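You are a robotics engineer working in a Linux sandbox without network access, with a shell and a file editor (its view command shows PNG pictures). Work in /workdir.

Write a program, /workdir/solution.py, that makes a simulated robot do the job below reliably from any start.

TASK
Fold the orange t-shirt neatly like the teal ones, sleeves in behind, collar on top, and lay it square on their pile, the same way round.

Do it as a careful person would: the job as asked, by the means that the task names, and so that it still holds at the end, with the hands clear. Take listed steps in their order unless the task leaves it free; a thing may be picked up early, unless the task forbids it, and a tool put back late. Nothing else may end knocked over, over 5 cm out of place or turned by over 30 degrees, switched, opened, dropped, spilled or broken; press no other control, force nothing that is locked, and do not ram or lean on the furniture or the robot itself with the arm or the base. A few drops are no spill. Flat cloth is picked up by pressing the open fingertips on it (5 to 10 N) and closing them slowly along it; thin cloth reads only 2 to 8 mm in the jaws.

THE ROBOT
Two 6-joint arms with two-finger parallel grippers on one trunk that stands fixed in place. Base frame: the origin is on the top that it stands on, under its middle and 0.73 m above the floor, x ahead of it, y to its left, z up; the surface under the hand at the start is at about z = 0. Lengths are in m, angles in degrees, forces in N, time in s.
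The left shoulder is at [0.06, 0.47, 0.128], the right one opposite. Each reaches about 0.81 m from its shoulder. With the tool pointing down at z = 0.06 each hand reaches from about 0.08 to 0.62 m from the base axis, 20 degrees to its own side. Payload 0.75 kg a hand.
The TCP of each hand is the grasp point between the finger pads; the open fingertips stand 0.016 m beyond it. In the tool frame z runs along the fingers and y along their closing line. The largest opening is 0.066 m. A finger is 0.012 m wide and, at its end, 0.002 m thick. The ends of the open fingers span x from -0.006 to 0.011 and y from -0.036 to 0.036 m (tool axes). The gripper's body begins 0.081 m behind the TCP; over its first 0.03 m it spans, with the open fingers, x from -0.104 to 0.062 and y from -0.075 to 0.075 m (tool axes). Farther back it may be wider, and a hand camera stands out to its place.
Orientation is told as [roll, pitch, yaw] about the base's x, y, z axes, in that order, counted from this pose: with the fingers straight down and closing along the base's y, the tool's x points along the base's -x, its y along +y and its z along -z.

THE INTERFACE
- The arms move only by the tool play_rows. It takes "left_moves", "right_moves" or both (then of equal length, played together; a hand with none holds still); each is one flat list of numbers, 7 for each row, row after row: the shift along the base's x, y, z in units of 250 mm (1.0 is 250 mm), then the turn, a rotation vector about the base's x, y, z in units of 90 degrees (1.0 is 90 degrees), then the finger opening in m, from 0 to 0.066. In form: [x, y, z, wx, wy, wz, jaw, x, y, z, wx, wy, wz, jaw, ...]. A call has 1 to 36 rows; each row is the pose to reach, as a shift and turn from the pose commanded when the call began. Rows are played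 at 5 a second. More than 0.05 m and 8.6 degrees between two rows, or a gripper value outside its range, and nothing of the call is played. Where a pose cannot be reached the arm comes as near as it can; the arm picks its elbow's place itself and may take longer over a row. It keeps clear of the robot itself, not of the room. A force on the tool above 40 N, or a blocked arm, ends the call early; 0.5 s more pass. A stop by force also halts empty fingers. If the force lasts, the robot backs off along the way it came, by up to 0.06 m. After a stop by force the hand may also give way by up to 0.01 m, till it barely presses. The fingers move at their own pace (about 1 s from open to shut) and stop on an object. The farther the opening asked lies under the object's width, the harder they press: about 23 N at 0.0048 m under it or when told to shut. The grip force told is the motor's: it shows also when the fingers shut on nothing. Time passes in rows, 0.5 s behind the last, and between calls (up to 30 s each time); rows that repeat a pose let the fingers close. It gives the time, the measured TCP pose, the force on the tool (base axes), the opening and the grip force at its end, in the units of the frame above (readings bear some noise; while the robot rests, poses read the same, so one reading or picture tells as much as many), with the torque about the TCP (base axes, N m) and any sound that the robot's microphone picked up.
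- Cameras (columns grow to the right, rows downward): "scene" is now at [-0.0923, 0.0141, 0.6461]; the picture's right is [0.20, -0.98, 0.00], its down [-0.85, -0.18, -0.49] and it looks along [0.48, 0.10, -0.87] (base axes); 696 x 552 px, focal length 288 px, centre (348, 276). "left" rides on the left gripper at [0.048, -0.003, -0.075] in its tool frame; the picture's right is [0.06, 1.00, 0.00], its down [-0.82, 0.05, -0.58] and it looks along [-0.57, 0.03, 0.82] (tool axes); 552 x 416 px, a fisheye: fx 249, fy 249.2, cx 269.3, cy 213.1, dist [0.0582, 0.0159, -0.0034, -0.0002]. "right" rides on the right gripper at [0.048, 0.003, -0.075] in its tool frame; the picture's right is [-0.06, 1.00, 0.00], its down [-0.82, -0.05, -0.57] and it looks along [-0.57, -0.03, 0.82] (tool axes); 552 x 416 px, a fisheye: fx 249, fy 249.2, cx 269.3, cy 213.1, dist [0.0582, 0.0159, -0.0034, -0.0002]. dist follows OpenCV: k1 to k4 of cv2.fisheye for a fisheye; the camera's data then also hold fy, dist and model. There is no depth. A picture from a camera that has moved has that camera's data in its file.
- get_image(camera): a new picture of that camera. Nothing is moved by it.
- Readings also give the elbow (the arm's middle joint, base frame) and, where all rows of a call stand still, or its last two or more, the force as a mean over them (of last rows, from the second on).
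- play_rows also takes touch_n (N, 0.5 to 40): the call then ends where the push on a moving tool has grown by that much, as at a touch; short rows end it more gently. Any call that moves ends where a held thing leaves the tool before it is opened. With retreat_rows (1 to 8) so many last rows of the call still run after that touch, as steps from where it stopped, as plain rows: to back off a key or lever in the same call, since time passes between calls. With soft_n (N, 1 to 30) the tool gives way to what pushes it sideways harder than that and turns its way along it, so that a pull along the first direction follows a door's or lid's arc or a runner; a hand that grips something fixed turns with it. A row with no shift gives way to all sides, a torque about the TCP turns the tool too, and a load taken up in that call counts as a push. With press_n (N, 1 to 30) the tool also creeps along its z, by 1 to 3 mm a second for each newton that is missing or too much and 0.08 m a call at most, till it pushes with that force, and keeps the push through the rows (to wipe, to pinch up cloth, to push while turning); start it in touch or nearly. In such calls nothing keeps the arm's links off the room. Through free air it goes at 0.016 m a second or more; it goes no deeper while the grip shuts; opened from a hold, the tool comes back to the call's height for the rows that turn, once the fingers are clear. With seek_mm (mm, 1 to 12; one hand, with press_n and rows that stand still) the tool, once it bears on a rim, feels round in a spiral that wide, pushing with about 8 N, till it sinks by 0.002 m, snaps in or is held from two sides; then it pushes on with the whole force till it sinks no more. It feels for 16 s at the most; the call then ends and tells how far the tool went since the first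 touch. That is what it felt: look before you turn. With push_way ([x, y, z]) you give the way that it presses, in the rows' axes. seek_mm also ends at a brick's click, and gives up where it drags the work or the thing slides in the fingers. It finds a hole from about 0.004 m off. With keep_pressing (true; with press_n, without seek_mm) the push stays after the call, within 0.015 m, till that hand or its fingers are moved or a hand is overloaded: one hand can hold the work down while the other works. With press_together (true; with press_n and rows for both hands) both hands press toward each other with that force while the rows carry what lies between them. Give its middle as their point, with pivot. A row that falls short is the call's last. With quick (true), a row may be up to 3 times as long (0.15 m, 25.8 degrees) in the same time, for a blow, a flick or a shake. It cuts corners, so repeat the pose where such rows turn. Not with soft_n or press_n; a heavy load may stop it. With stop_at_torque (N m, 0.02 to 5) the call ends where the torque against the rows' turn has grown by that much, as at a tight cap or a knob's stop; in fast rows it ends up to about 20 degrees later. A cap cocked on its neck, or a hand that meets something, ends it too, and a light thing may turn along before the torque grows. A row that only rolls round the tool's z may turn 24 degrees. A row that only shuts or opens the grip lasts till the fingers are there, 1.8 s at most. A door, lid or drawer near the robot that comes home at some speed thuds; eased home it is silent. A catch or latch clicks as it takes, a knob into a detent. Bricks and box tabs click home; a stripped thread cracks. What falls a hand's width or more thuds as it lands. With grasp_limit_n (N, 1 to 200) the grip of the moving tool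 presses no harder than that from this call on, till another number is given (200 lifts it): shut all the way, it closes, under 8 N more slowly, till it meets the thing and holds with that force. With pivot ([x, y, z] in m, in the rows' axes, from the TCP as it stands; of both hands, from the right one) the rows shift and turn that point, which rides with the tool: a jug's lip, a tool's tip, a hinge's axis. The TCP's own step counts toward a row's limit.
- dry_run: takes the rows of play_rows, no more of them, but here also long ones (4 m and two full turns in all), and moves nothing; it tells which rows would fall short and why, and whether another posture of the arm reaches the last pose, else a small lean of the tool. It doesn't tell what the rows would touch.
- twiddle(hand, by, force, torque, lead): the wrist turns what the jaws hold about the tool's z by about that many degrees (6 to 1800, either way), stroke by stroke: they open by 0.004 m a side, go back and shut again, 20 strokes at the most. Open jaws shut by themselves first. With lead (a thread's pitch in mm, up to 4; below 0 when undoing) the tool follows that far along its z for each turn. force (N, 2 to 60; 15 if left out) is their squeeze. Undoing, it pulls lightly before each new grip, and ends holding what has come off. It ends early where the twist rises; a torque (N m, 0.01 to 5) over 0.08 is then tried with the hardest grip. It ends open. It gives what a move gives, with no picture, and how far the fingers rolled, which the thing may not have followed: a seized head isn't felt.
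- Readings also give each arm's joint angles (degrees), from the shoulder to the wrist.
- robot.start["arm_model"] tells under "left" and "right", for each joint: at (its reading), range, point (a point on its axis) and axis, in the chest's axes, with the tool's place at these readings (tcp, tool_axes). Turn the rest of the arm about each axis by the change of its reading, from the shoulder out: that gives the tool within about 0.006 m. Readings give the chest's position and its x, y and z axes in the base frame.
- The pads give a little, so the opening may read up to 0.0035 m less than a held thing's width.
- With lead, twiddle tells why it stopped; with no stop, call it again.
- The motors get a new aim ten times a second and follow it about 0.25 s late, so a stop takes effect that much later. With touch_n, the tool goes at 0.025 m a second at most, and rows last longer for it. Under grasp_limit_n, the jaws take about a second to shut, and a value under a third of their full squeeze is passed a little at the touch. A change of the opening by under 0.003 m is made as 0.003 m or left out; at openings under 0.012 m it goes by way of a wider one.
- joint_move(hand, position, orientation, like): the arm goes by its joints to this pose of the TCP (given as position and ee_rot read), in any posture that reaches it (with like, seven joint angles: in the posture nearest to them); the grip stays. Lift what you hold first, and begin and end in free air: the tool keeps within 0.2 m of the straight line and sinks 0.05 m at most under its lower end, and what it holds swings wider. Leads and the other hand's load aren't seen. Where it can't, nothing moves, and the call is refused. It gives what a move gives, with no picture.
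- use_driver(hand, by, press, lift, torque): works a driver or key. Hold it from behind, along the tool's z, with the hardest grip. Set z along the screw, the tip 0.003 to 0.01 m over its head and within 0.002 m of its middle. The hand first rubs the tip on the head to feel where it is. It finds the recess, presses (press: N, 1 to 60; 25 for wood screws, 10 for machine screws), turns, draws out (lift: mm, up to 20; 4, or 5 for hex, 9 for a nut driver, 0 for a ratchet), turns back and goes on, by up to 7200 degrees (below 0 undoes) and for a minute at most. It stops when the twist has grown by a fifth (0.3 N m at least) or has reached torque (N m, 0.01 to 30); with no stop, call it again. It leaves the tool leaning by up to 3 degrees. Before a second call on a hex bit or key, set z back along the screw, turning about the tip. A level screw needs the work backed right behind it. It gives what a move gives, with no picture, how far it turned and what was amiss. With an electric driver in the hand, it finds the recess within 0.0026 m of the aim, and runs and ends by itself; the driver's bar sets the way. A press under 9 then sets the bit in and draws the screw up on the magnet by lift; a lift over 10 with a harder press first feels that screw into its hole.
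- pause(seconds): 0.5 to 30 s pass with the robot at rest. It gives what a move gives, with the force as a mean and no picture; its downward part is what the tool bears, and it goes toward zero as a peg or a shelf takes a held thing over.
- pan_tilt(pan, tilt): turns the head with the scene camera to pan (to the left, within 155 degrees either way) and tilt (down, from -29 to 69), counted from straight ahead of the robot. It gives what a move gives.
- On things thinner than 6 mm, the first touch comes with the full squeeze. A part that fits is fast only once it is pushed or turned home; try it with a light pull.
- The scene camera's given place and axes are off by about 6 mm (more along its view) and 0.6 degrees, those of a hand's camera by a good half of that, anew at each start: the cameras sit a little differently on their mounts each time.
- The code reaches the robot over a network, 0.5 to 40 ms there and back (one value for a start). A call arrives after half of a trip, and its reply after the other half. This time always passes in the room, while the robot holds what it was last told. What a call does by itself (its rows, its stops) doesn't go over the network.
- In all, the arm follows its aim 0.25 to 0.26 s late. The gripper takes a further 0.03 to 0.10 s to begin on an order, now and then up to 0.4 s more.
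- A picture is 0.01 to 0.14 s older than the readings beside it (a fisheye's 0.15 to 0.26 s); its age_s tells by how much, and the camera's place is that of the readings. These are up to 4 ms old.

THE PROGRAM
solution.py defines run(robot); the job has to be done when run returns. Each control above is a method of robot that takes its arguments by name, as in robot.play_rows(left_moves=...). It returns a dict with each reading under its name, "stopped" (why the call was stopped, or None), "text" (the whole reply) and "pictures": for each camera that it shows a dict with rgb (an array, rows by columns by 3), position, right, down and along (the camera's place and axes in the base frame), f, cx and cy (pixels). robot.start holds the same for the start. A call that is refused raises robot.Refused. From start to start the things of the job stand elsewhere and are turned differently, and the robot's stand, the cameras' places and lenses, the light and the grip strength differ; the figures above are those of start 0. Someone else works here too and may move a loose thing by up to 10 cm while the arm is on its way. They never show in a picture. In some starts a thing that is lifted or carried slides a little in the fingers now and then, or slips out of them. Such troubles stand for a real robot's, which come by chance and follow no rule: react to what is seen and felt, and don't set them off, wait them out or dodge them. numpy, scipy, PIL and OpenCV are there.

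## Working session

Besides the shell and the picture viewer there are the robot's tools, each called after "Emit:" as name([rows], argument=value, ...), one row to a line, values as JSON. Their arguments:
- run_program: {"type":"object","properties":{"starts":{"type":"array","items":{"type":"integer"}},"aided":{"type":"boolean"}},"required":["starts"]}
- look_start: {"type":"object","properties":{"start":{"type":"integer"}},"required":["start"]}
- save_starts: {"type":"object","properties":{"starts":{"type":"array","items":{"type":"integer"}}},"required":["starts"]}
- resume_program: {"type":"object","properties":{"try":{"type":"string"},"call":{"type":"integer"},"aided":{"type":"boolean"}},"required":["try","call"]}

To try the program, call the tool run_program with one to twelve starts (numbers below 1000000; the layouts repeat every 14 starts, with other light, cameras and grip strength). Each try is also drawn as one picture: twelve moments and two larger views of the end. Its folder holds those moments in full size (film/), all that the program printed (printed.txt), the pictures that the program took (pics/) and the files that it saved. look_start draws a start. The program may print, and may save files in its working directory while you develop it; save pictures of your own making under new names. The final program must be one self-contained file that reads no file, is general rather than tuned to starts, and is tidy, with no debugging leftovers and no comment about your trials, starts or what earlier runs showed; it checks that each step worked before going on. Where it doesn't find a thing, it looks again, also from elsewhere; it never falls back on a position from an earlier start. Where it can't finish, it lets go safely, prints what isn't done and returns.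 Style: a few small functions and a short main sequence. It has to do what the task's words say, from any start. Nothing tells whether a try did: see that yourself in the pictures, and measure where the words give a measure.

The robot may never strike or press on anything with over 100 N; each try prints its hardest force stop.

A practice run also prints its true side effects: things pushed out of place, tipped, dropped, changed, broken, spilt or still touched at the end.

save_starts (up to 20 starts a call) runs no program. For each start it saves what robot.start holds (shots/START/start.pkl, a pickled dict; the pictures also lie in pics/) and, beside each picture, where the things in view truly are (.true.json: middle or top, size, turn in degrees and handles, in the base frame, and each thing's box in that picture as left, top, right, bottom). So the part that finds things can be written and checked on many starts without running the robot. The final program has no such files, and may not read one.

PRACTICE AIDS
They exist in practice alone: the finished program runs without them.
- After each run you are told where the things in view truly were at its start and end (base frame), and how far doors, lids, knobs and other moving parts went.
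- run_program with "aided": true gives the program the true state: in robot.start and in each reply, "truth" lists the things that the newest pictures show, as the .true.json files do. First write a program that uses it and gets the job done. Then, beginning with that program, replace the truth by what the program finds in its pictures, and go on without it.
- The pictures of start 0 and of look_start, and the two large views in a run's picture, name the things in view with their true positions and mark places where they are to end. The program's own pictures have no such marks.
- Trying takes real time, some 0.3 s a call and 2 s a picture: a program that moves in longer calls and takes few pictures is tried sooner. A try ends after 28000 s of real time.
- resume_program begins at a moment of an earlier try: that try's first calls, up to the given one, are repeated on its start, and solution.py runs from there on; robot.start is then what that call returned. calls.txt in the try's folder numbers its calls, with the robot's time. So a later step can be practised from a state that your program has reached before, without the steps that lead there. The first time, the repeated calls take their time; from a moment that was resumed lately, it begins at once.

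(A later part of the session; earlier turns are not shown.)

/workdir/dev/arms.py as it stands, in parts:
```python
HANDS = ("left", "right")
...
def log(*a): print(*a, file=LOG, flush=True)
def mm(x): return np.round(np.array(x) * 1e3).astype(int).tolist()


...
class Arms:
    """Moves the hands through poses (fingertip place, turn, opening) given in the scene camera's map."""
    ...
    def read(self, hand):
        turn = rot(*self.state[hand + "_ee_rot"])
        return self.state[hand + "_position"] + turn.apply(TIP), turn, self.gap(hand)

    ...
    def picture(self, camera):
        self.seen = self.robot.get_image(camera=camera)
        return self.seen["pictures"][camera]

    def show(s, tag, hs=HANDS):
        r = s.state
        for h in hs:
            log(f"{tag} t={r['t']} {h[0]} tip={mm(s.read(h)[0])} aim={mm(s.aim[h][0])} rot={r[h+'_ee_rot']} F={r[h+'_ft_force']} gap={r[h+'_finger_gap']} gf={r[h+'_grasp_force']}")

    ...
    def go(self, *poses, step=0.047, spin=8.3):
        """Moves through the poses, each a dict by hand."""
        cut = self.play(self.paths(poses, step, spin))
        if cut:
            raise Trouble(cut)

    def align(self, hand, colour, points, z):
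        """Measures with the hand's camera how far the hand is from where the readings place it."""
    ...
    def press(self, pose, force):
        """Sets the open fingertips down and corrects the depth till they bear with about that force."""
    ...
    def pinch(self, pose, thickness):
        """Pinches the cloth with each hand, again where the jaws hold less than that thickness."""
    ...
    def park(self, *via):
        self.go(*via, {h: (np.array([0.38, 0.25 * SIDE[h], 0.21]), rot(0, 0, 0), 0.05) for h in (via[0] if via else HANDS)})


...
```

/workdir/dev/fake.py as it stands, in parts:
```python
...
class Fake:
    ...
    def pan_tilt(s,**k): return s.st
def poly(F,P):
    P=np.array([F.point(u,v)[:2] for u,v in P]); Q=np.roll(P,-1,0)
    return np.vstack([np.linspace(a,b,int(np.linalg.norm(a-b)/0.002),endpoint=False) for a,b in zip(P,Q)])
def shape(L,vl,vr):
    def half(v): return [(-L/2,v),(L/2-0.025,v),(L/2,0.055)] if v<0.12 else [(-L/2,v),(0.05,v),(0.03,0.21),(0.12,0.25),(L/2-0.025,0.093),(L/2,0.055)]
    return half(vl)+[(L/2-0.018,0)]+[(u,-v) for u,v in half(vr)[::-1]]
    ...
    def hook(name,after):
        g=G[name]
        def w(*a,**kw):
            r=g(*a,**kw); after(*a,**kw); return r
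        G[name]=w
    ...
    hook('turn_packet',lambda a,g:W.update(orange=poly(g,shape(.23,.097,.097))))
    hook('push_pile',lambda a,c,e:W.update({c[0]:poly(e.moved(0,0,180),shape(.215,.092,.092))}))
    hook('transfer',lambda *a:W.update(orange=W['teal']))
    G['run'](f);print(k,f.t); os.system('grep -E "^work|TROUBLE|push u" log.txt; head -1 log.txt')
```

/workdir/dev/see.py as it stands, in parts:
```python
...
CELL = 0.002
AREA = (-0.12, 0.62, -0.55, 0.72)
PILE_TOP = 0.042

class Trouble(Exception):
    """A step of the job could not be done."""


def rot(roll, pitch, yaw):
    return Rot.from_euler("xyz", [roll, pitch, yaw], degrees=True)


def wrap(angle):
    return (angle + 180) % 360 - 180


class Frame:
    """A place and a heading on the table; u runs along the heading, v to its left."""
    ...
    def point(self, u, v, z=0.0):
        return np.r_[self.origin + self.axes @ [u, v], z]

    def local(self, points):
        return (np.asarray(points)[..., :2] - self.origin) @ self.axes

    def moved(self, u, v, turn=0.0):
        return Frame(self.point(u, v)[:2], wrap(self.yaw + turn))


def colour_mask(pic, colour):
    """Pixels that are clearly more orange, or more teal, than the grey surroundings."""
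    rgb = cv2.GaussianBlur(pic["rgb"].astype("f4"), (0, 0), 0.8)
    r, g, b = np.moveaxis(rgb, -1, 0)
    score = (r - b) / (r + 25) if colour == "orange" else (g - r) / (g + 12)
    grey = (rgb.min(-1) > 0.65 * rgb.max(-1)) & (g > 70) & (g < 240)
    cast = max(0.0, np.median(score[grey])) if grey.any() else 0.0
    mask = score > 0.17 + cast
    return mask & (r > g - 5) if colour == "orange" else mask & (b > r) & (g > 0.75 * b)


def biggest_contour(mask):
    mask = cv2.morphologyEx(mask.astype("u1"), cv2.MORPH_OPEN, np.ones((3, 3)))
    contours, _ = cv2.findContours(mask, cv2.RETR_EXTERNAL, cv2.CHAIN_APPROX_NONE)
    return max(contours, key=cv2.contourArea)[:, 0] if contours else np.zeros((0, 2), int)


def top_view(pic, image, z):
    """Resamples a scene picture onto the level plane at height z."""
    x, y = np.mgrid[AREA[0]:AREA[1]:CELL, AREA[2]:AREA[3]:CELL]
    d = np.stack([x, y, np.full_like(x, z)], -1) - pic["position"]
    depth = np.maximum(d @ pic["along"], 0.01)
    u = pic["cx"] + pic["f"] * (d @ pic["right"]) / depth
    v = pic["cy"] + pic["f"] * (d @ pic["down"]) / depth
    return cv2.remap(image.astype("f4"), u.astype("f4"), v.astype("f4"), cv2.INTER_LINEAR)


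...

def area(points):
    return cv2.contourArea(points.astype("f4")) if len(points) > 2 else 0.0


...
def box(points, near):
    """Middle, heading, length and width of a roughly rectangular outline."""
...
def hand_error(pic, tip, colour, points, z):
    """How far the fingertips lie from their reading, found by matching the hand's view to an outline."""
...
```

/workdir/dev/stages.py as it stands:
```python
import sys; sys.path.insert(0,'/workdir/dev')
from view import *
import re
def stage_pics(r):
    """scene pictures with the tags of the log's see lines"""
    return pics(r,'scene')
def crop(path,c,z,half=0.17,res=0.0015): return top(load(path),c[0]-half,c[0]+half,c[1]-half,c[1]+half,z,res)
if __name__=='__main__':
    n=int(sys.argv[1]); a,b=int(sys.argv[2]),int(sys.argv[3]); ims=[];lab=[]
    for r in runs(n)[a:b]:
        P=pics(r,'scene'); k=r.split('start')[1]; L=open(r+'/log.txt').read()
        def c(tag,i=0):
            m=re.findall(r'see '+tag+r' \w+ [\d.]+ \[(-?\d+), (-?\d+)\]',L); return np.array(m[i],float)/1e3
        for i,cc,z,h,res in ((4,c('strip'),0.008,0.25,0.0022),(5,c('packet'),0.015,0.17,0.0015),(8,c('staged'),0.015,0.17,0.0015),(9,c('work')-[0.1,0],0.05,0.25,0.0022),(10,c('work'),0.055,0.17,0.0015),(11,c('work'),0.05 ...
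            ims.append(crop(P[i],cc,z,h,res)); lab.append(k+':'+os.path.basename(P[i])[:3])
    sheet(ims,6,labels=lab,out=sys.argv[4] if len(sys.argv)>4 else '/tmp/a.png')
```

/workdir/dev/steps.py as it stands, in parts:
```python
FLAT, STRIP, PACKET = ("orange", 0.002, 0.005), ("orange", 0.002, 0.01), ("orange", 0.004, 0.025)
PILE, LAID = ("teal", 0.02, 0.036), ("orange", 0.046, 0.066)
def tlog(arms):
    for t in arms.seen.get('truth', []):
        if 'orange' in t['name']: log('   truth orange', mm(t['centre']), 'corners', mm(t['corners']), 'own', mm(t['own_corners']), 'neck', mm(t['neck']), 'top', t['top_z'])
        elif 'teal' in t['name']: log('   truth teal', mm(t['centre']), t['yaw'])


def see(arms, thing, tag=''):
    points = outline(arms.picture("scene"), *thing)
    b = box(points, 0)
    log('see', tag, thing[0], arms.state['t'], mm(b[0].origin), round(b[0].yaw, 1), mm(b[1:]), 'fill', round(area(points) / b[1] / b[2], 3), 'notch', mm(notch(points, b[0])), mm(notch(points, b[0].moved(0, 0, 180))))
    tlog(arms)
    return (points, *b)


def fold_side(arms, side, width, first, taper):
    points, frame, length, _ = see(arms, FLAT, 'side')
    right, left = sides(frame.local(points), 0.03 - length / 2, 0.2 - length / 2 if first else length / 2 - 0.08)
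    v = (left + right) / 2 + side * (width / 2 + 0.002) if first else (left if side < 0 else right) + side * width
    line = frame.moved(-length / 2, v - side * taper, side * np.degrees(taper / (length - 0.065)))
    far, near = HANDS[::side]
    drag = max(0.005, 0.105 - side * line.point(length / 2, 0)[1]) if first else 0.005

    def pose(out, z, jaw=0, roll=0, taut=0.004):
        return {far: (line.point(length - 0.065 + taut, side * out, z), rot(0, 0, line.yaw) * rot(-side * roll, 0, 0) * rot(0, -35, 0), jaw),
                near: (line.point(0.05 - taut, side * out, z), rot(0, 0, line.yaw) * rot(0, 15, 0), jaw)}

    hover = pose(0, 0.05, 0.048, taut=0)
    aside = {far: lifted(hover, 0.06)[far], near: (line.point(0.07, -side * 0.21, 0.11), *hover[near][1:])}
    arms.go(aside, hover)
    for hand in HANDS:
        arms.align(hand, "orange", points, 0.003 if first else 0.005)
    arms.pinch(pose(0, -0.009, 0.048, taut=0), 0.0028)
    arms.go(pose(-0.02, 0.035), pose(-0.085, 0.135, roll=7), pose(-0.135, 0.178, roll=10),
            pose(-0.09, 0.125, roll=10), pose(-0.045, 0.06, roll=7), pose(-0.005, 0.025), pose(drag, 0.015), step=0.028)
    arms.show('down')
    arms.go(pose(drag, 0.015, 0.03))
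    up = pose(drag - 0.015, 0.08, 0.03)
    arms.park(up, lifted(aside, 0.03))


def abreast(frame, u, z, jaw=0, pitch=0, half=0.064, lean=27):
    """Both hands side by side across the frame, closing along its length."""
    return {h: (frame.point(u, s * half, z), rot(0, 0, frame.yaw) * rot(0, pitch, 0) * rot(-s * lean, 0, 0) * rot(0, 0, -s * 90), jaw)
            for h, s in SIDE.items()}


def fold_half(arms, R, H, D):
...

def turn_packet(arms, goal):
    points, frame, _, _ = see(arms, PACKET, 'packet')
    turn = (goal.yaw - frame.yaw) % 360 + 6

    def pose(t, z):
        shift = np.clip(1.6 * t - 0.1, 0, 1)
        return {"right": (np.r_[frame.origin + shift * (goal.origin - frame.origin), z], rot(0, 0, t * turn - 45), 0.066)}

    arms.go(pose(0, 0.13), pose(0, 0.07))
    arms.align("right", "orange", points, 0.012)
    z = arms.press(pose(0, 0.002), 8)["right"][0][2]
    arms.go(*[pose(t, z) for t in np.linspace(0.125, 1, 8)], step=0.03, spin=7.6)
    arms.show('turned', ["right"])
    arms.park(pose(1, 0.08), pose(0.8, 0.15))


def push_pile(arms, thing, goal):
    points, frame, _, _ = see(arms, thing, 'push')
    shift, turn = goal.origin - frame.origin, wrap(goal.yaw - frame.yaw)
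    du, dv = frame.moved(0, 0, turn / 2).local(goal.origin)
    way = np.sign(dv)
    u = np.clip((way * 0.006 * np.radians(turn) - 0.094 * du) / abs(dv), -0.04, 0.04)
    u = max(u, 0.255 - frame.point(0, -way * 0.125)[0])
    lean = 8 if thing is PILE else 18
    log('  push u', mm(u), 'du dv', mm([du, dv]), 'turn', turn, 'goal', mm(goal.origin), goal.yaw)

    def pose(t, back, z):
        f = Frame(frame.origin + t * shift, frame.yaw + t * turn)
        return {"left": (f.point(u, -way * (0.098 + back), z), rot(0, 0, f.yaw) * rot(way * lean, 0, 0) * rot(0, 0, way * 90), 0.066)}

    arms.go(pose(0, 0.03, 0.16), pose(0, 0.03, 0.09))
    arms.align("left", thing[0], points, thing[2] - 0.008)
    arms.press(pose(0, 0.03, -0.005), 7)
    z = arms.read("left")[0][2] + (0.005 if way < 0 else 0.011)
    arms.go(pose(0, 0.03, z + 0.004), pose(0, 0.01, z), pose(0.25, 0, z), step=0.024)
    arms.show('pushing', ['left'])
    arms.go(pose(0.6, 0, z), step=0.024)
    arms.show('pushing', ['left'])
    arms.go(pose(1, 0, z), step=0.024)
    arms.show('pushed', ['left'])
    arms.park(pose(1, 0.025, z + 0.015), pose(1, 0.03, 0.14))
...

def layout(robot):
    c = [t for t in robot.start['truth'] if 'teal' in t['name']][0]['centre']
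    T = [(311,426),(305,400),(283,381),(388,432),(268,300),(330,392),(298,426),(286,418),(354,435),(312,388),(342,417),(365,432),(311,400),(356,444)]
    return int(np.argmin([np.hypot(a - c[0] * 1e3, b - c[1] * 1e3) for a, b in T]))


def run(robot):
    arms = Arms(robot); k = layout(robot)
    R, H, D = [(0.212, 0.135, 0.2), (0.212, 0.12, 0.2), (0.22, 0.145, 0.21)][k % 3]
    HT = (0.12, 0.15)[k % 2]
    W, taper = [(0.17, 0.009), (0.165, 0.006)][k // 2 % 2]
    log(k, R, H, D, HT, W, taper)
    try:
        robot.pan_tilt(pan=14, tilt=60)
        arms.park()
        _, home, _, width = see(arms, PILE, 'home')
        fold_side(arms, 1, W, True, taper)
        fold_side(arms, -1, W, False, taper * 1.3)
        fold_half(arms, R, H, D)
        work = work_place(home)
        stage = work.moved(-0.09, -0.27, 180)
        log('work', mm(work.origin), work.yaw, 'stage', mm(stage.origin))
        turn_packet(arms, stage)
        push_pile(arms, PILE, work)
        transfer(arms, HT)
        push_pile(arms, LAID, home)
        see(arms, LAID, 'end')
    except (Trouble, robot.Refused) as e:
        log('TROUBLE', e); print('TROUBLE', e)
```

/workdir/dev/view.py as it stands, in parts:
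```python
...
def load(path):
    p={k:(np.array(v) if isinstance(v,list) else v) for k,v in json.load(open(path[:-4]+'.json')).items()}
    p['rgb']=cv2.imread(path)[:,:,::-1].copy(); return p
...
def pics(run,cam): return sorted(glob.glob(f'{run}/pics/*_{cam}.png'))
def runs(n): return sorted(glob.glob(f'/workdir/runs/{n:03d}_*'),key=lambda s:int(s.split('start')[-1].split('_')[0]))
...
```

View /workdir/start0/pics/000_scene.png

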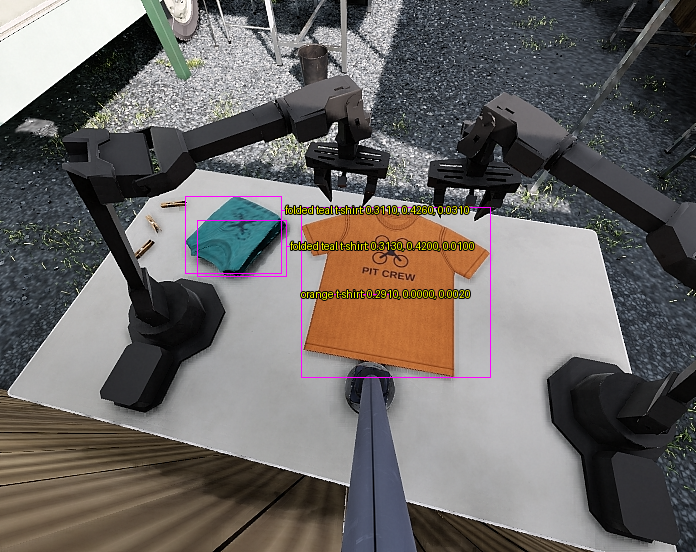

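```bash
cd /workdir && ls runs | awk -F_ '{print $1}' | uniq -c; cat dev/ik.py; python3 dev/stages.py 14 0 6; cat runs/014_*start42*/log.txt | cut -c1-260 | tail -70
```

```text
      1 002
      1 003
      2 004
      6 005
     10 006
     10 007
     10 008
     12 010
      1 011
     12 012
      1 013
     12 014
import numpy as np
from scipy.spatial.transform import Rotation as Rot
def rot(r,p,y): return Rot.from_euler('xyz',[r,p,y],degrees=True)
def ik(h,tcp,R):
    s=1 if h=='left' else -1
    d=np.array(tcp)+R.apply([0,0,0.2])-[0.06,0.47*s,0.128]; L=np.linalg.norm(d)
    az=np.degrees(np.arctan2(d[1],d[0])); el=np.degrees(np.arcsin(d[2]/L))
    a=np.degrees(np.arccos(np.clip((L*L+0.3**2-0.3059**2)/(2*L*0.3),-1,1)))
    b=np.degrees(np.arccos(np.clip((L*L+0.3059**2-0.3**2)/(2*L*0.3059),-1,1)))
    F=rot(0,-(el-a),az)
    T=F.inv()*R*rot(0,90,0)
    q5,q6,q7=T.as_euler('XYX',degrees=True)
    return dict(L=L,q1=-s*az,q2=el+b,q4=a+b,q5=q5,q6=q6,q7=q7)
if __name__=='__main__':
    print(ik('left',[0.3346,0.116,0.2064],rot(.6,.5,0)));print(ik('right',[0.3375,-0.1083,0.2066],rot(-.6,.5,0)))
    for x,z,p in ((0.45,.18,-25),(0.32,.16,-25),(0.24,.11,-20),(0.14,.05,-10)):
        for y in (90,-90): print(x,y,{k:round(v,2) for k,v in ik('left',[x,0.06,z],rot(0,p,0)*rot(-18,0,0)*rot(0,0,y)).items()})
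press t=41.6 l tip=[270, 64, 8] aim=[269, 66, -7] rot=[-0.2, -28.7, -85.2] F=[0.4, -0.6, 11.5] gap=0.0481 gf=0.7
press t=41.6 r tip=[293, -51, 11] aim=[292, -54, -7] rot=[-0.4, -29.0, 95.9] F=[-1.5, -1.1, 12.7] gap=0.0481 gf=1.0
shut t=44.1 l tip=[270, 66, 8] aim=[269, 66, 1] rot=[-0.5, -28.2, -84.9] F=[0.8, -2.5, 8.0] gap=0.0067 gf=10.6
shut t=44.1 r tip=[295, -52, 12] aim=[292, -54, 1] rot=[0.0, -28.7, 94.7] F=[2.8, 2.7, 10.7] gap=0.0041 gf=32.7
press t=45.2 r tip=[293, -50, 11] aim=[292, -54, -9] rot=[-0.5, -29.0, 96.2] F=[-0.3, -1.6, 16.1] gap=0.0502 gf=0.0
shut t=47.7 r tip=[296, -53, 11] aim=[292, -54, -2] rot=[0.0, -28.7, 94.7] F=[1.2, 1.5, 11.1] gap=0.0038 gf=32.7
press t=48.8 r tip=[293, -49, 11] aim=[292, -54, -11] rot=[-0.6, -29.3, 96.0] F=[-0.7, -2.7, 18.1] gap=0.0499 gf=0.0
shut t=51.4 r tip=[296, -51, 11] aim=[292, -54, -4] rot=[-0.3, -28.9, 95.1] F=[3.0, 1.7, 11.1] gap=0.0038 gf=32.8
down t=56.9 l tip=[120, 55, 32] aim=[120, 54, 22] rot=[-0.7, -27.7, -85.1] F=[0.2, -1.5, 3.5] gap=0.0065 gf=11.0
down t=56.9 r tip=[144, -70, 30] aim=[143, -69, 22] rot=[1.1, -27.5, 94.9] F=[1.0, 1.2, 2.1] gap=0.0036 gf=32.7
work [308, 120] 0 stage [218, -150]
see packet orange 62.1 [219, 15] 12.9 [208, 174] fill 0.91 notch 4 -2
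   truth orange [194, 11, 17] corners [[291, 109, 8], [100, 71, 27], [125, -76, 13], [329, -39, 3]] own [[188, 43, 1], [171, 0, 2], [203, 44, 23], [256, -43, 1]] neck [307, 13, 2] top 0.044
   truth teal [311, 426, 31] 71.0
   truth teal [313, 420, 10] 69.0
  align right [17.5  0.2 -4.1] [-2.6 -6.4  2.3] [1.1 1.7] 146
press t=66.4 r tip=[202, 14, 15] aim=[201, 15, 2] rot=[1.2, -0.6, -44.9] F=[0.2, -0.3, 12.1] gap=0.0655 gf=0.1
turned t=71.7 r tip=[201, -150, 13] aim=[200, -150, 2] rot=[0.3, -1.0, 127.2] F=[-1.8, -3.2, 12.7] gap=0.0655 gf=0.0
see push teal 76.5 [320, 428] -17.6 [212, 187] fill 0.94 notch -1 4
   truth orange [222, -167, 16] corners [[305, -92, 13], [97, -98, 3], [110, -249, 9], [308, -241, 25]] own [[224, -203, 2], [246, -160, 1], [209, -201, 23], [167, -104, 1]] neck [108, -151, 3] top 0.041
   truth teal [311, 426, 31] 71.0
   truth teal [313, 420, 10] 69.0
  push u -17 du dv [35, -306] turn 17.550397663488894 goal [308, 120] 0
  align left [-0.9 -3.7  1.7] [-1.7 -2.3  0.6] [0.9 1.5] 83
press t=82.1 l tip=[343, 560, 4] aim=[343, 559, -5] rot=[-1.0, -8.7, -107.6] F=[0.6, 1.2, 3.0] gap=0.0637 gf=0.1
press t=82.9 l tip=[342, 560, 1] aim=[343, 559, -9] rot=[-0.9, -8.7, -107.8] F=[-5.8, 0.0, 16.9] gap=0.0635 gf=0.0
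pushing t=85.3 l tip=[320, 457, 9] aim=[324, 454, 6] rot=[-2.4, -9.2, -103.2] F=[6.5, 2.1, -1.4] gap=0.0661 gf=0.0
pushing t=86.8 l tip=[302, 351, 8] aim=[309, 346, 6] rot=[-2.6, -8.2, -97.0] F=[0.1, 0.3, -2.5] gap=0.0661 gf=0.1
pushed t=88.5 l tip=[288, 229, 11] aim=[292, 222, 6] rot=[-1.7, -8.2, -89.7] F=[-5.0, 5.9, 1.1] gap=0.0661 gf=0.0
see work teal 92.0 [293, 136] 3.4 [216, 177] fill 0.93 notch -2 9
   truth orange [222, -167, 16] corners [[305, -92, 13], [97, -98, 3], [110, -249, 9], [308, -241, 25]] own [[224, -203, 2], [246, -160, 1], [209, -201, 23], [167, -104, 1]] neck [108, -151, 3] top 0.041
   truth teal [282, 129, 31] 91.0
   truth teal [277, 133, 10] 92.0
see staged orange 92.0 [216, -159] 1.6 [222, 170] fill 0.925 notch 2 8
   truth orange [222, -167, 16] corners [[305, -92, 13], [97, -98, 3], [110, -249, 9], [308, -241, 25]] own [[224, -203, 2], [246, -160, 1], [209, -201, 23], [167, -104, 1]] neck [108, -151, 3] top 0.041
   truth teal [282, 129, 31] 91.0
   truth teal [277, 133, 10] 92.0
  edges [111, 108]
  align left [15.5  1.1 -2.2] [ 2.5  4.9 -1.9] [1.3 2.6] 97
  align right [10.4  7.9 -5.3] [-7.2  4.5  2.1] [1.3 2.7] 123
press t=97.6 l tip=[294, -95, 7] aim=[293, -94, -7] rot=[-0.8, -28.2, -87.9] F=[0.9, -0.6, 8.0] gap=0.0527 gf=0.3
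press t=97.6 r tip=[304, -226, 11] aim=[302, -229, -7] rot=[0.3, -28.8, 91.5] F=[-1.5, -2.8, 23.1] gap=0.0531 gf=1.3
press t=98.3 l tip=[294, -96, 7] aim=[293, -94, -11] rot=[-0.7, -28.7, -87.8] F=[1.2, -2.2, 11.5] gap=0.0527 gf=0.0
press t=98.3 r tip=[304, -227, 11] aim=[302, -229, -2] rot=[0.7, -28.7, 90.6] F=[-0.8, -1.1, 18.0] gap=0.0527 gf=0.4
shut t=100.9 l tip=[290, -98, 6] aim=[293, -94, -4] rot=[-0.8, -28.9, -88.2] F=[0.6, -3.3, 10.4] gap=0.0045 gf=5.1
shut t=100.9 r tip=[302, -228, 11] aim=[302, -229, 6] rot=[0.9, -28.0, 90.9] F=[1.2, 2.6, 6.5] gap=0.0074 gf=9.2
   truth orange [184, 95, 61] corners [[207, 199, 118], [70, 160, 2], [115, 2, 7], [257, 50, 24]] own [[215, 43, 2], [212, 52, 14], [182, 58, 51], [145, 135, 1]] neck [93, 108, 2] top 0.142
   truth teal [284, 155, 31] 72.0
   truth teal [280, 153, 10] 82.0
laid t=107.4 l tip=[346, 207, 70] aim=[353, 204, 67] rot=[-18.6, -25.8, -78.7] F=[-6.2, 2.3, 0.1] gap=0.0041 gf=4.4
laid t=107.4 r tip=[361, 64, 66] aim=[366, 68, 67] rot=[18.2, -25.6, 85.6] F=[-10.1, -8.6, -1.0] gap=0.0068 gf=8.0
see held orange 107.4 [294, 120] 11.2 [228, 171] fill 0.905 notch 4 8
   truth orange [287, 105, 58] corners [[358, 204, 90], [172, 179, 50], [205, 13, 48], [367, 45, 57]] own [[214, 57, 15], [241, 62, 42], [283, 68, 63], [204, 130, 43]] neck [182, 109, 44] top 0.09
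   truth teal [285, 157, 31] 70.0
   truth teal [281, 157, 10] 80.0
  offset [-1, -16] 7.7
see push orange 112.9 [288, 118] 9.5 [215, 171] fill 0.917 notch 5 8
   truth orange [287, 104, 55] corners [[370, 200, 65], [172, 179, 51], [203, 14, 46], [386, 51, 54]] own [[215, 58, 15], [240, 63, 42], [282, 67, 63], [204, 130, 43]] neck [182, 109, 43] top 0.083
   truth teal [285, 157, 31] 70.0
   truth teal [281, 157, 10] 80.0
  push u -12 du dv [9, 312] turn -27.18832202187184 goal [320, 428] -17.672307097670057
  align left [2.9 4.2 3.3] [-1.3  5.6 -3.9] [0.9 1.5] 71
press t=118.6 l tip=[293, -12, 4] aim=[295, -14, -5] rot=[-1.9, -15.5, 99.4] F=[-7.1, 17.1, 6.3] gap=0.0661 gf=0.0
pushing t=120.3 l tip=[282, 94, 5] aim=[286, 93, 15] rot=[0.3, -20.6, 92.4] F=[4.5, -10.5, -1.3] gap=0.0661 gf=0.1
pushing t=121.8 l tip=[277, 206, 11] aim=[281, 204, 15] rot=[0.5, -20.2, 83.0] F=[3.5, -7.0, -2.0] gap=0.0661 gf=0.1
pushed t=123.5 l tip=[272, 333, 18] aim=[276, 334, 15] rot=[0.3, -19.3, 72.3] F=[4.0, -5.2, -1.1] gap=0.0661 gf=0.0
see end orange 127.5 [297, 409] -2.9 [214, 169] fill 0.902 notch 6 4
   truth orange [296, 399, 57] corners [[204, 499, 51], [188, 340, 57], [378, 319, 54], [401, 469, 62]] own [[200, 386, 30], [241, 372, 45], [280, 364, 67], [223, 443, 43]] neck [196, 428, 43] top 0.088
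   truth teal [306, 445, 31] 56.0
   truth teal [299, 424, 10] 70.0
```

View /tmp/a.png

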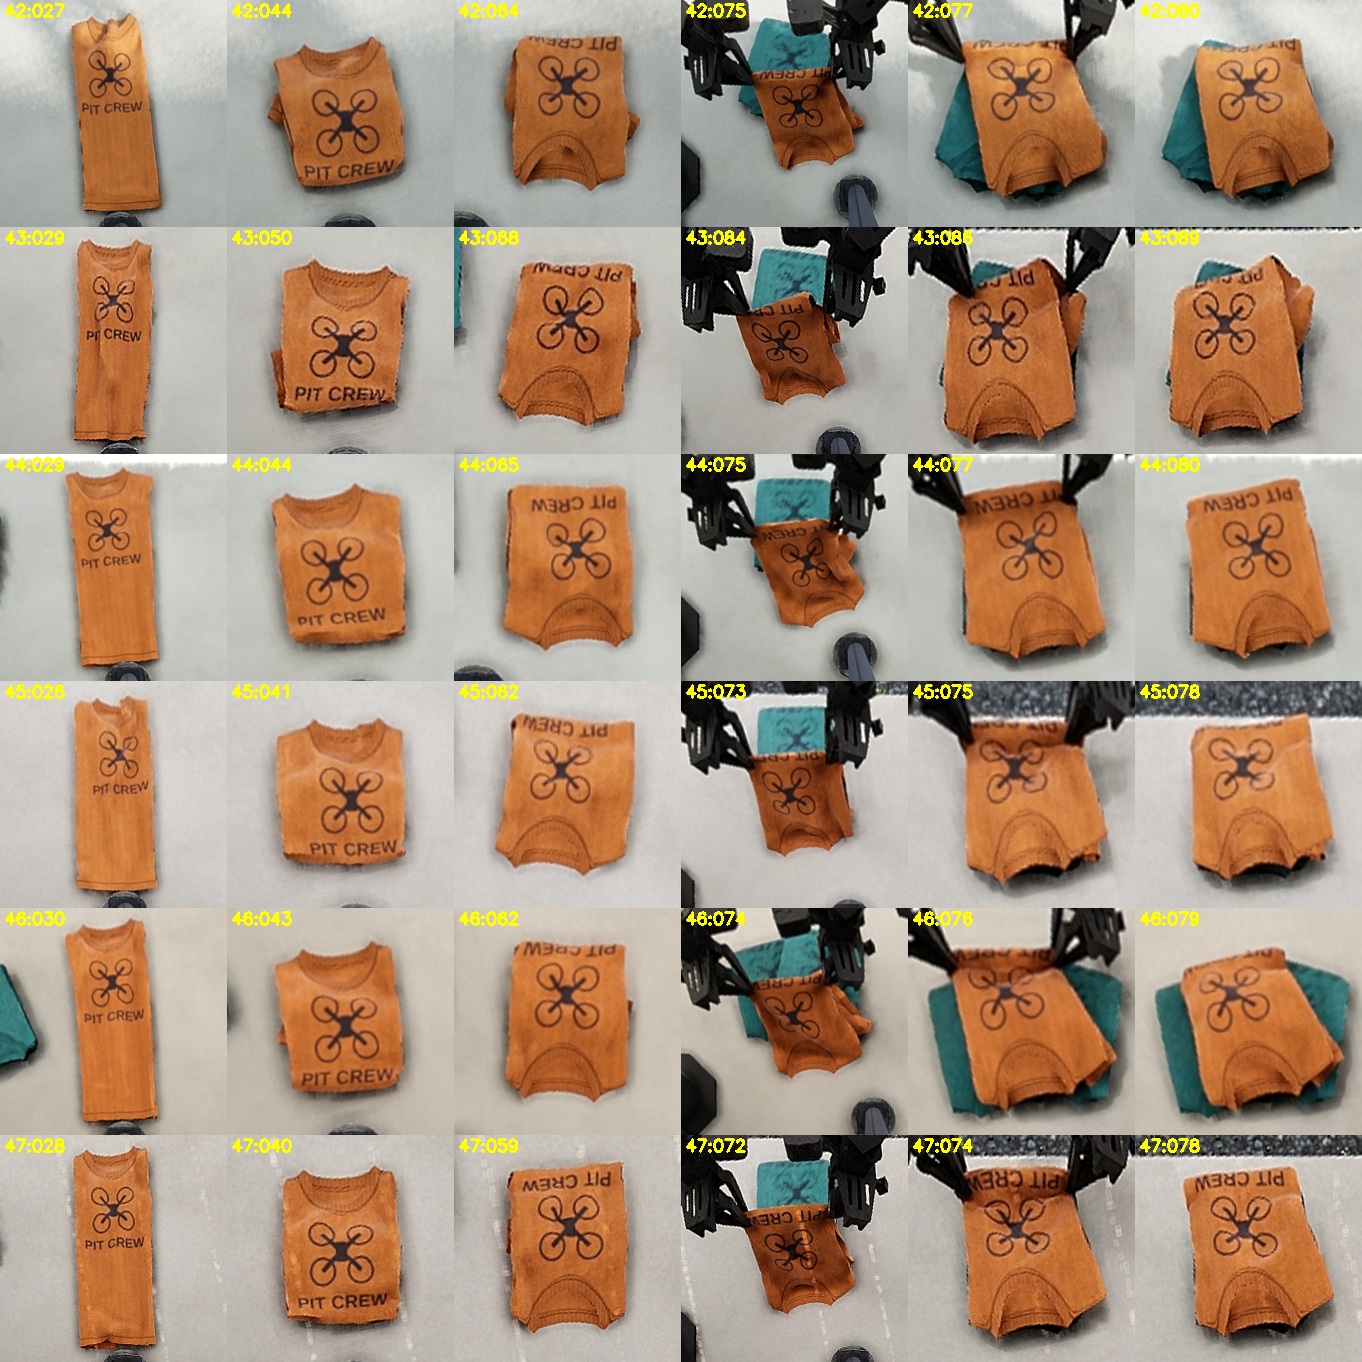

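```bash
cd /workdir && cp dev/steps.py dev/steps_014.py && cp dev/see.py dev/see_014.py && cp dev/arms.py dev/arms_014.py && python3 - <<'E'
s=open('dev/see.py').read()
a=s.index('def top_view'); b=s.index('def area(')
s=s[:a]+'''def top_view(pic, image, z, corner=AREA[::2], size=(370, 635), cell=CELL):
    """Resamples a camera's image onto the level plane at height z."""
    x, y = np.indices(size) * cell + np.reshape(corner, (2, 1, 1))
    d = np.stack([x, y, np.full_like(x, z)], -1) - pic["position"]
    right, down, depth = d @ pic["right"], d @ pic["down"], np.maximum(d @ pic["along"], 0.01)
    if pic.get("model") == "fisheye":
        radius = np.hypot(right, down) + 1e-9
        angle = np.arctan2(radius, depth)
        depth = radius / (angle * np.polyval([*pic["dist"][::-1], 1], angle ** 2))
    col, row = pic["cx"] + pic["f"] * right / depth, pic["cy"] + pic["f"] * down / depth
    return cv2.remap(image.astype("f4"), col.astype("f4"), row.astype("f4"), cv2.INTER_LINEAR)


def outline(pic, colour, low, high):
    """Outline, seen from above, of the coloured thing that fills the heights low to high."""
    mask = colour_mask(pic, colour)
    both = np.minimum(top_view(pic, mask, low), top_view(pic, mask, high)) > 0.5
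    return biggest_contour(both)[:, ::-1] * CELL + AREA[::2]


'''+s[b:]
s=s.replace('''class Trouble(Exception)''','''class Trouble(Exception)''')
s=s.replace('''def colour_mask(pic''','''def between(a, b, t):
    """The frame at the share t of the circular arc from a to b."""
    half = np.radians(wrap(b.yaw - a.yaw)) / 2 + 1e-9
    chord = rot(0, 0, np.degrees(half * (t - 1))).apply(np.r_[b.origin - a.origin, 0])[:2]
    return Frame(a.origin + chord * np.sin(half * t) / np.sin(half), a.yaw + np.degrees(2 * half * t))


def colour_mask(pic''',1)
s=s.rstrip()+'''


def ink(pic, middle, reach):
    """Dark print around a point of the cloth, in cells of 1 mm, and the cloth's brightness there."""
    red = top_view(pic, pic["rgb"][..., 0], middle[2], middle[:2] - np.array(reach) / 1000, np.multiply(reach, 2), 0.001)
    red = cv2.GaussianBlur(red, (0, 0), 1.2)
    cloth = cv2.morphologyEx(red, cv2.MORPH_CLOSE, np.ones((15, 15)))
    return 1 - red / (cloth + 1), cloth


def print_shift(scene, pic, middle):
    """How far the print lies in the scene picture from where the hand's picture places it."""
    patch, cloth = ink(pic, middle, (50, 35))
    free = cv2.erode((cloth > 0.6 * np.percentile(cloth, 80)).astype("u1"), np.ones((5, 5)))
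    match = np.nan_to_num(cv2.matchTemplate(ink(scene, middle, (70, 50))[0], patch, cv2.TM_CCOEFF_NORMED, mask=free), posinf=0)
    return (np.array(np.unravel_index(match.argmax(), match.shape)) - (20, 15)) / 1000, match.max()


def corrected(pic, tip, q):
    """The picture with its camera shifted by q[:3] and turned about the fingertips by q[3:]."""
    turn = Rot.from_rotvec(q[3:])
    return {**pic, "position": tip + q[:3] + turn.apply(pic["position"] - tip),
            **{axis: turn.apply(pic[axis]) for axis in ("right", "down", "along")}}


'''
open('dev/see.py','w').write(s)
E
cat > dev/t4.py <<'E'
import sys; sys.path.insert(0,'/workdir/dev')
from view import *
from see import *
import re
def tip_of(p,hand):
    s=1 if hand=='left' else -1
    A=np.array([[0.06*s,1,0],[-0.82,0.05*s,-0.575],[-0.57,0.03*s,0.82]]); u,_,vt=np.linalg.svd(A); A=u@vt
    R=np.array([p['right'],p['down'],p['along']]).T@A
    return p['position']-R@np.array([0.048,-0.003*s,-0.075-0.016])
for r in runs(14):
    S=load(pics(r,'scene')[4]); pts=outline(S,'orange',0.002,0.01); out=r[-2:]; R=[]
    for hand in ('left','right'):
        p=load(pics(r,hand)[3]); t=tip_of(p,hand); s=1 if hand=='left' else -1
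        q,m,n=hand_error(p,t,'orange',pts,0.007)
        mid=np.r_[t[:2]+q[:2]+[0.02,-s*0.015],0.01]
        d,c=print_shift(S,corrected(p,t,q),mid); R.append(d)
        out+=f" | {hand[0]} q {np.round(q[:3]*1e3).astype(int)} rot {np.round(np.degrees(q[3:])).astype(int)} res {m[0]*1e3:.1f} shift {d*1e3} c={c:.2f}"
    print(out, 'ddx',round((R[0][0]-R[1][0])*1e3))
E
python3 dev/t4.py; python3 -c "
import pickle
s=pickle.load(open('shots/0/start.pkl','rb')); print({k:(v if k!='rgb' else 0) for k,v in s['pictures']['left'].items()})"
```

```text
42 | l q [15 13 14] rot [ 1  0 -1] res 1.2 shift [ 1. -2.] c=0.44 | r q [ 3  6 -2] rot [-4 -3  1] res 0.9 shift [ 7. -2.] c=0.77 ddx -6
43 | l q [20 -5  2] rot [ 4 -6 -2] res 0.6 shift [-10.   9.] c=0.37 | r q [8 6 2] rot [-2  0 -2] res 0.9 shift [ 3. -1.] c=0.48 ddx -13
44 | l q [6 3 7] rot [2 1 0] res 0.8 shift [-4. -1.] c=0.59 | r q [5 3 4] rot [-2  2 -3] res 0.8 shift [-2. -4.] c=0.63 ddx -2
45 | l q [-1 27 11] rot [ 1 -1  0] res 0.7 shift [2. 1.] c=0.49 | r q [ 0 -4  0] rot [-1  0  0] res 0.5 shift [0. 6.] c=0.59 ddx 2
46 | l q [10 12 12] rot [-1  0 -1] res 0.8 shift [1. 1.] c=0.57 | r q [14  7  3] rot [-5 -2  1] res 0.7 shift [-8. -6.] c=0.62 ddx 9
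47 | l q [ 4 13 16] rot [ 1  0 -1] res 0.8 shift [-4.  3.] c=0.42 | r q [ 3 -5  0] rot [-3 -1  2] res 0.5 shift [-18.   3.] c=0.68 ddx 14
48 | l q [11  6 13] rot [-2  0  1] res 0.7 shift [-3.  2.] c=0.67 | r q [16  0 13] rot [-1  2 -1] res 1.1 shift [-8.  0.] c=0.48 ddx 5
49 | l q [10 -1 16] rot [ 1  0 -2] res 0.9 shift [-4.  2.] c=0.71 | r q [  1 -14   7] rot [-5  0  0] res 0.8 shift [10. -6.] c=0.57 ddx -14
50 | l q [9 3 7] rot [ 0 -2 -1] res 0.7 shift [-6. -1.] c=0.63 | r q [ 6  6 -4] rot [-2  0  1] res 0.4 shift [-13.   3.] c=0.75 ddx 7
53 | l q [-1 17  1] rot [-2 -2 -1] res 3.1 shift [  8. -15.] c=0.40 | r q [  8 -19   0] rot [-5 -2  0] res 0.7 shift [-1.  2.] c=0.76 ddx 9
54 | l q [12 -2 12] rot [ 0 -1  0] res 0.8 shift [-15.   8.] c=0.81 | r q [ 0 10 -4] rot [-5 -3  2] res 0.8 shift [-7. -1.] c=0.51 ddx -8
55 | l q [10  8  4] rot [ 1 -2 -2] res 1.2 shift [-8.  4.] c=0.64 | r q [15  3  1] rot [ 1 -2  1] res 1.4 shift [-16.  12.] c=0.51 ddx 8
{'position': array([0.2873, 0.1114, 0.2809]), 'right': array([-0.0599,  0.9981,  0.0119]), 'down': array([0.8219, 0.0425, 0.5682]), 'along': array([ 0.5666,  0.0439, -0.8228]), 'f': 249.0, 'cx': 269.3, 'cy': 213.1, 'fy': 249.2, 'dist': array([ 0.0582,  0.0159, -0.0034, -0.0002]), 'model': 'fisheye', 'age_s': 0.195, 'rgb': 0}
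```

```bash
cd /workdir && python3 dev/t3.py | cut -c1-110; grep -h "see packet" runs/014_*/log.txt | cut -c1-70
```

```text
42 | l edge [14 13] print [20  5] c=0.46 | r edge [4 6] print [12  0] c=0.63 ddx=-3 | l edge [16  1] print [-3
43 | l edge [20 -5] print [16  6] c=0.32 | r edge [8 6] print [11  3] c=0.40 ddx=-7 | l edge [16  3] print [30
44 | l edge [4 3] print [4 0] c=0.52 | r edge [5 3] print [ 3 -3] c=0.59 ddx=2 | l edge [ 0 -5] print [-2 -4] 
45 | l edge [-1 27] print [ 7 27] c=0.46 | r edge [ 0 -4] print [0 2] c=0.62 ddx=8 | l edge [ 5 17] print [ 3 
46 | l edge [10 12] print [13  2] c=0.52 | r edge [15  7] print [ 7 -1] c=0.57 ddx=12 | l edge [14  1] print [
47 | l edge [ 4 13] print [-3 -4] c=0.44 | r edge [ 6 -2] print [-16  -5] c=0.66 ddx=14 | l edge [-2 -1] print
48 | l edge [12  6] print [13 -5] c=0.65 | r edge [15  0] print [13  1] c=0.50 ddx=4 | l edge [ 6 -3] print [ 
49 | l edge [10 -1] print [  8 -13] c=0.64 | r edge [  1 -14] print [  2 -19] c=0.55 ddx=-2 | l edge [10  1] p
50 | l edge [9 3] print [ 9 -8] c=0.55 | r edge [6 6] print [-8  4] c=0.62 ddx=14 | l edge [1 1] print [ 4 -1]
53 | l edge [-1 17] print [11 -8] c=0.53 | r edge [  8 -19] print [  6 -21] c=0.77 ddx=14 | l edge [3 3] print
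54 | l edge [10 -2] print [ 5 -3] c=0.52 | r edge [ 0 10] print [-7  1] c=0.59 ddx=2 | l edge [-7 -1] print [-
55 | l edge [10  8] print [5 8] c=0.53 | r edge [15  3] print [ 1 19] c=0.45 ddx=9 | l edge [0 2] print [ 1 13
see packet orange 62.1 [219, 15] 12.9 [208, 174] fill 0.91 notch 4 -2
see packet orange 66.0 [224, 17] -4.5 [220, 182] fill 0.915 notch 10 -
see packet orange 65.5 [222, 27] 4.8 [228, 187] fill 0.917 notch 4 -2
see packet orange 58.7 [221, 34] 2.0 [210, 189] fill 0.918 notch 9 -3
see packet orange 64.7 [216, 21] 6.6 [212, 178] fill 0.917 notch 13 -3
see packet orange 65.7 [212, 18] 1.4 [226, 173] fill 0.929 notch 13 -1
see packet orange 59.1 [215, 17] 1.0 [213, 189] fill 0.91 notch 13 -2
see packet orange 55.0 [217, 24] 1.1 [211, 183] fill 0.931 notch 11 -3
see packet orange 57.8 [217, 18] 4.1 [232, 178] fill 0.932 notch 11 -2
see packet orange 66.4 [223, 17] 3.0 [217, 173] fill 0.932 notch 12 -2
see packet orange 65.1 [215, 24] 6.7 [227, 185] fill 0.931 notch 11 0
see packet orange 59.4 [213, 21] 3.2 [216, 168] fill 0.911 notch 11 -4
```

```bash
cd /workdir && cp dev/see.py dev/see_print.py && python3 - <<'E'
s=open('dev/see_014.py').read()
s=s.replace('''def colour_mask(pic''','''def between(a, b, t):
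    """The frame at the share t of the circular arc from a to b."""
    half = np.radians(wrap(b.yaw - a.yaw)) / 2 + 1e-9
    chord = rot(0, 0, np.degrees(half * (t - 1))).apply(np.r_[b.origin - a.origin, 0])[:2]
    return Frame(a.origin + chord * np.sin(half * t) / np.sin(half), a.yaw + np.degrees(2 * half * t))


def colour_mask(pic''',1)
open('dev/see.py','w').write(s)
s=open('dev/steps_014.py').read()
a=s.index('def turn_packet'); b=s.index('def layout')
s=s[:a]+'''def turn_packet(arms, goal):
    points, frame, _, _ = see(arms, PACKET, 'packet')
    turn = -((frame.yaw - goal.yaw) % 360) - 5
    wide = goal.point(-0.09, 0)[:2]

    def pose(place, t, z):
        return {"right": (np.r_[place, z], rot(0, 0, 105 + t * turn), 0.066)}

    arms.go(pose(frame.origin, 0.3, 0.16), pose(frame.origin, 0, 0.07))
    arms.align("right", "orange", points, 0.012)
    z = arms.press(pose(frame.origin, 0, 0.002), 8)["right"][0][2]
    arms.go(*[pose(frame.origin + min(2 * t, 1) * (wide - frame.origin), t, z) for t in np.linspace(0.25, 1, 4)],
            pose(goal.origin, 1, z), step=0.02, spin=7.6)
    arms.show('turned', ["right"])
    arms.park(pose(goal.origin, 1, 0.08), pose(wide, 0.9, 0.15))


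def push_pile(arms, hand, thing, points, frame, goal):
    turn = wrap(goal.yaw - frame.yaw)
    du, dv = frame.moved(0, 0, turn / 2).local(goal.origin)
    way = np.sign(dv)
    u = np.clip((way * 0.006 * np.radians(turn) - 0.094 * du) / abs(dv), -0.04, 0.04)
    u = max(u, 0.255 - frame.point(0, -way * 0.125)[0])
    drawn = hand == "left" and way > 0
    lean = 8 if thing is PILE else 18
    log('  push', hand, 'u', mm(u), 'du dv', mm([du, dv]), 'turn', turn, 'from', mm(frame.origin), frame.yaw, 'goal', mm(goal.origin), goal.yaw)

    def pose(t, back, z=None):
        f = between(frame, goal, t)
        z = 0.005 + drawn * (0.011 - 0.008 * t) if z is None else z
        return {hand: (f.point(u, -way * (0.09 + back), z), rot(0, 0, f.yaw) * rot(way * lean, 0, 0) * rot(0, 0, way * 90), 0.066)}

    arms.go(pose(0, 0.04, 0.16), pose(0, 0.04, 0.09))
    arms.align(hand, thing[0], points, thing[2] - 0.008)
    arms.go(pose(0, 0.04, 0.02), pose(0, 0.04, -0.003), step=0.024)
    arms.show('low', [hand])
    arms.go(pose(0, 0.025), pose(0, 0), pose(0.25, 0), step=0.02)
    arms.show('pushing', [hand])
    arms.go(pose(0.5, 0), pose(0.7, 0), step=0.02)
    arms.show('pushing', [hand])
    arms.go(pose(0.85, 0), pose(1, 0), step=0.02)
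    arms.show('pushed', [hand])
    arms.park(pose(1, 0.025, 0.02), pose(1, 0.035, 0.14))


def transfer(arms, H, pitch):
    _, pile, pl, pw = see(arms, PILE, 'work', 30)
    points, K, L, W = see(arms, PACKET, 'staged', 30)
    uv = K.local(points)
    edges = [uv[np.abs(uv[:, 1] - v) < 0.008, 0].max() for v in (0.064, -0.064)]
    e = np.mean(edges) - 0.002
    log('  edges', mm(edges), 'packet in pile frame', mm(pile.local(K.origin)), round(K.yaw - pile.yaw, 1))
    T = PILE_TOP
    arms.go(abreast(K, e, 0.15, 0.066, half=0.11), abreast(K, e, 0.075, 0.066))
    for hand in HANDS: arms.align(hand, "orange", points, 0.014)
    arms.pinch(abreast(K, e, -0.007, 0.066), 0.0045)
    def P(f, u, z, jaw=0, p=0): return abreast(f, u, z, jaw, p, half=0.065)
    arms.go(P(K, e - 0.008, 0.05), P(K, e, 0.1), P(pile, -0.13, H, p=pitch), P(pile, -0.03, H, p=pitch), step=0.025)
    arms.picture('scene'); tlog(arms)
    arms.go(P(pile, 0.02, H, p=pitch), P(pile, 0.06, (H + T) / 2, p=pitch), P(pile, e - 0.02, T + 0.025, p=pitch), step=0.025)
    arms.show('laid')
    _, F, l, w = see(arms, LAID, 'held', 30)
    du, dv = pile.local(F.origin)
    log('  offset', mm([du, dv]), round(F.yaw - pile.yaw, 1))
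    u = e - 0.02 + np.clip(0.005 - du, 0, 0.04)
    arms.go(P(pile, u, T + 0.02, p=pitch), P(pile, u, T + 0.02, 0.035, pitch), step=0.02)
    arms.park(P(pile, u + 0.01, T + 0.08, 0.035, pitch), abreast(pile, 0.0, 0.19, 0.04, half=0.12))
    return pile


'''+s[b:]
s=s.replace("def see(arms, thing, tag=''):","def see(arms, thing, tag='', near=0):").replace("b = box(points, 0)","b = box(points, near)")
a=s.index('def run(')
s=s[:a]+'''def run(robot):
    arms = Arms(robot); k = layout(robot)
    R, H, D = 0.214, 0.13, 0.2
    HT = (0.14, 0.12)[k % 2]
    W, taper = 0.174, 0.008
    log(k, R, H, D, HT, W, taper)
    try:
        robot.pan_tilt(pan=14, tilt=60)
        arms.park()
        see(arms, PILE, 'home')
        fold_side(arms, 1, W, True, taper)
        fold_side(arms, -1, W, False, taper * 1.25)
        fold_half(arms, R, H, D)
        work = Frame([0.40, 0.04], 30)
        turn_packet(arms, work.moved(-0.29, 0, 180))
        points, home, _, _ = see(arms, PILE, 'push')
        push_pile(arms, "left", PILE, points, home, work)
        pile = transfer(arms, HT, 5)
        points, top, _, _ = see(arms, LAID, 'laid', 30)
        offset = (*top.local(pile.origin), pile.yaw - top.yaw)
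        mid = between(pile, home, 0.5)
        push_pile(arms, "right", LAID, points, pile, mid)
        points, top, _, _ = see(arms, LAID, 'mid', mid.yaw)
        push_pile(arms, "left", LAID, points, top.moved(*offset), home)
        see(arms, LAID, 'end', home.yaw)
    except (Trouble, robot.Refused) as e:
        log('TROUBLE', e); print('TROUBLE', e)
'''
s=s.replace('''    v = (left + right) / 2 + side * (width / 2 + 0.002) if first else (left if side < 0 else right) + side * width
''','''    if first:
        arms.body = left - right
        v = (left + right) / 2 + side * (width / 2 + 0.002)
    else:
        v = (left - width + right + arms.body / 2 - width / 2) / 2
        log('  line by width', mm(left - width), 'by body', mm(right + arms.body / 2 - width / 2))
''')
open('dev/steps.py','w').write(s)
f=open('dev/fake.py').read()
f=f.replace("hook('push_pile',lambda a,c,e:W.update({c[0]:poly(e.moved(0,0,180),shape(.215,.092,.092))}))","hook('push_pile',lambda a,h,c,p,f,e:W.update({c[0]:poly(e.moved(0,0,180),shape(.215,.092,.092))}))")
f=f.replace('grep -E "^work|TROUBLE|push u"','grep -E "^work|TROUBLE|  push "')
open('dev/fake.py','w').write(f)
E
cat dev/see.py dev/arms.py dev/steps.py > solution.py; python3 dev/fake.py 0 1 3 4 | cut -c1-250
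```

```text
  push left u -25 du dv [51, -393] turn 48.99981238331651 from [311, 426] -18.99981238331651 goal [400, 40] 30
  push right u 0 du dv [-26, 201] turn -24.49990608782801 from [400, 40] 29.999999906931066 goal [314, 223] 5.500093819103057
  push left u 0 du dv [-27, 201] turn -24.49990629548853 from [315, 223] 5.500093912172019 goal [311, 426] -18.99981238331651
0 0.214 0.13 0.2 0.14 0.174 0.008
  push left u 15 du dv [-70, -366] turn 9.0 from [305, 400] 21.0 goal [400, 40] 30
  push right u -20 du dv [35, 183] turn -4.499999896169754 from [400, 40] 29.999999906931066 goal [346, 218] 25.500000010761312
  push left u -20 du dv [34, 183] turn -4.500000010761312 from [346, 219] 25.500000010761312 goal [305, 400] 21.0
1 0.214 0.13 0.2 0.12 0.174 0.008
  push left u 22 du dv [-114, -375] turn 23.000000093068934 from [389, 432] 6.999999906931066 goal [400, 40] 30
  push right u -35 du dv [57, 189] turn -11.499999942704221 from [400, 40] 29.999999906931066 goal [375, 236] 18.499999964226845
  push left u -34 du dv [56, 189] turn -11.499812440612288 from [375, 236] 18.499812347543354 goal [389, 432] 6.999999906931066
3 0.214 0.13 0.2 0.12 0.174 0.008
  push left u 35 du dv [2, -292] turn 7.000188525214526 from [268, 300] 22.999811474785474 goal [400, 40] 30
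  push right u -2 du dv [-1, 146] turn -3.500094158777017 from [400, 40] 29.999999906931066 goal [330, 168] 26.49990574815405
  push left u -1 du dv [-2, 146] turn -3.5000942733685747 from [331, 168] 26.49990574815405 goal [268, 300] 22.999811474785474
4 0.214 0.13 0.2 0.14 0.174 0.008
  t 106.9 ['w', 'push_pile', 'park'] {'hands': (3, np.float64(0.026))}
0 123.20000000000002
1 122.60000000000001
  t 104.7 ['w', 'push_pile', 'park'] {'hands': (3, np.float64(0.024))}
3 122.20000000000002
  t 109.2 ['w', 'push_pile'] {'ikleft': (16, [0.39, 0.05, 0.11], {'L': 0.59, 'q1': 53.3, 'q2': 29.17, 'q4': 24.24, 'q5': 3.44, 'q6': 104.14, 'q7': -169.5})}
  t 113.1 ['w', 'push_pile'] {'ikleft': (3, [0.39, 0.05, 0.01], {'L': 0.59, 'q1': 53.25, 'q2': 19.15, 'q4': 23.6, 'q5': 3.26, 'q6': 100.76, 'q7': -169.65})}
  t 114.4 ['w', 'push_pile'] {'ikleft': (5, [0.35, 0.11, 0.03], {'L': 0.53, 'q1': 52.0, 'q2': 38.73, 'q4': 58.2, 'q5': 3.8, 'q6': 88.15, 'q7': -168.34})}
4 122.80000000000003
```

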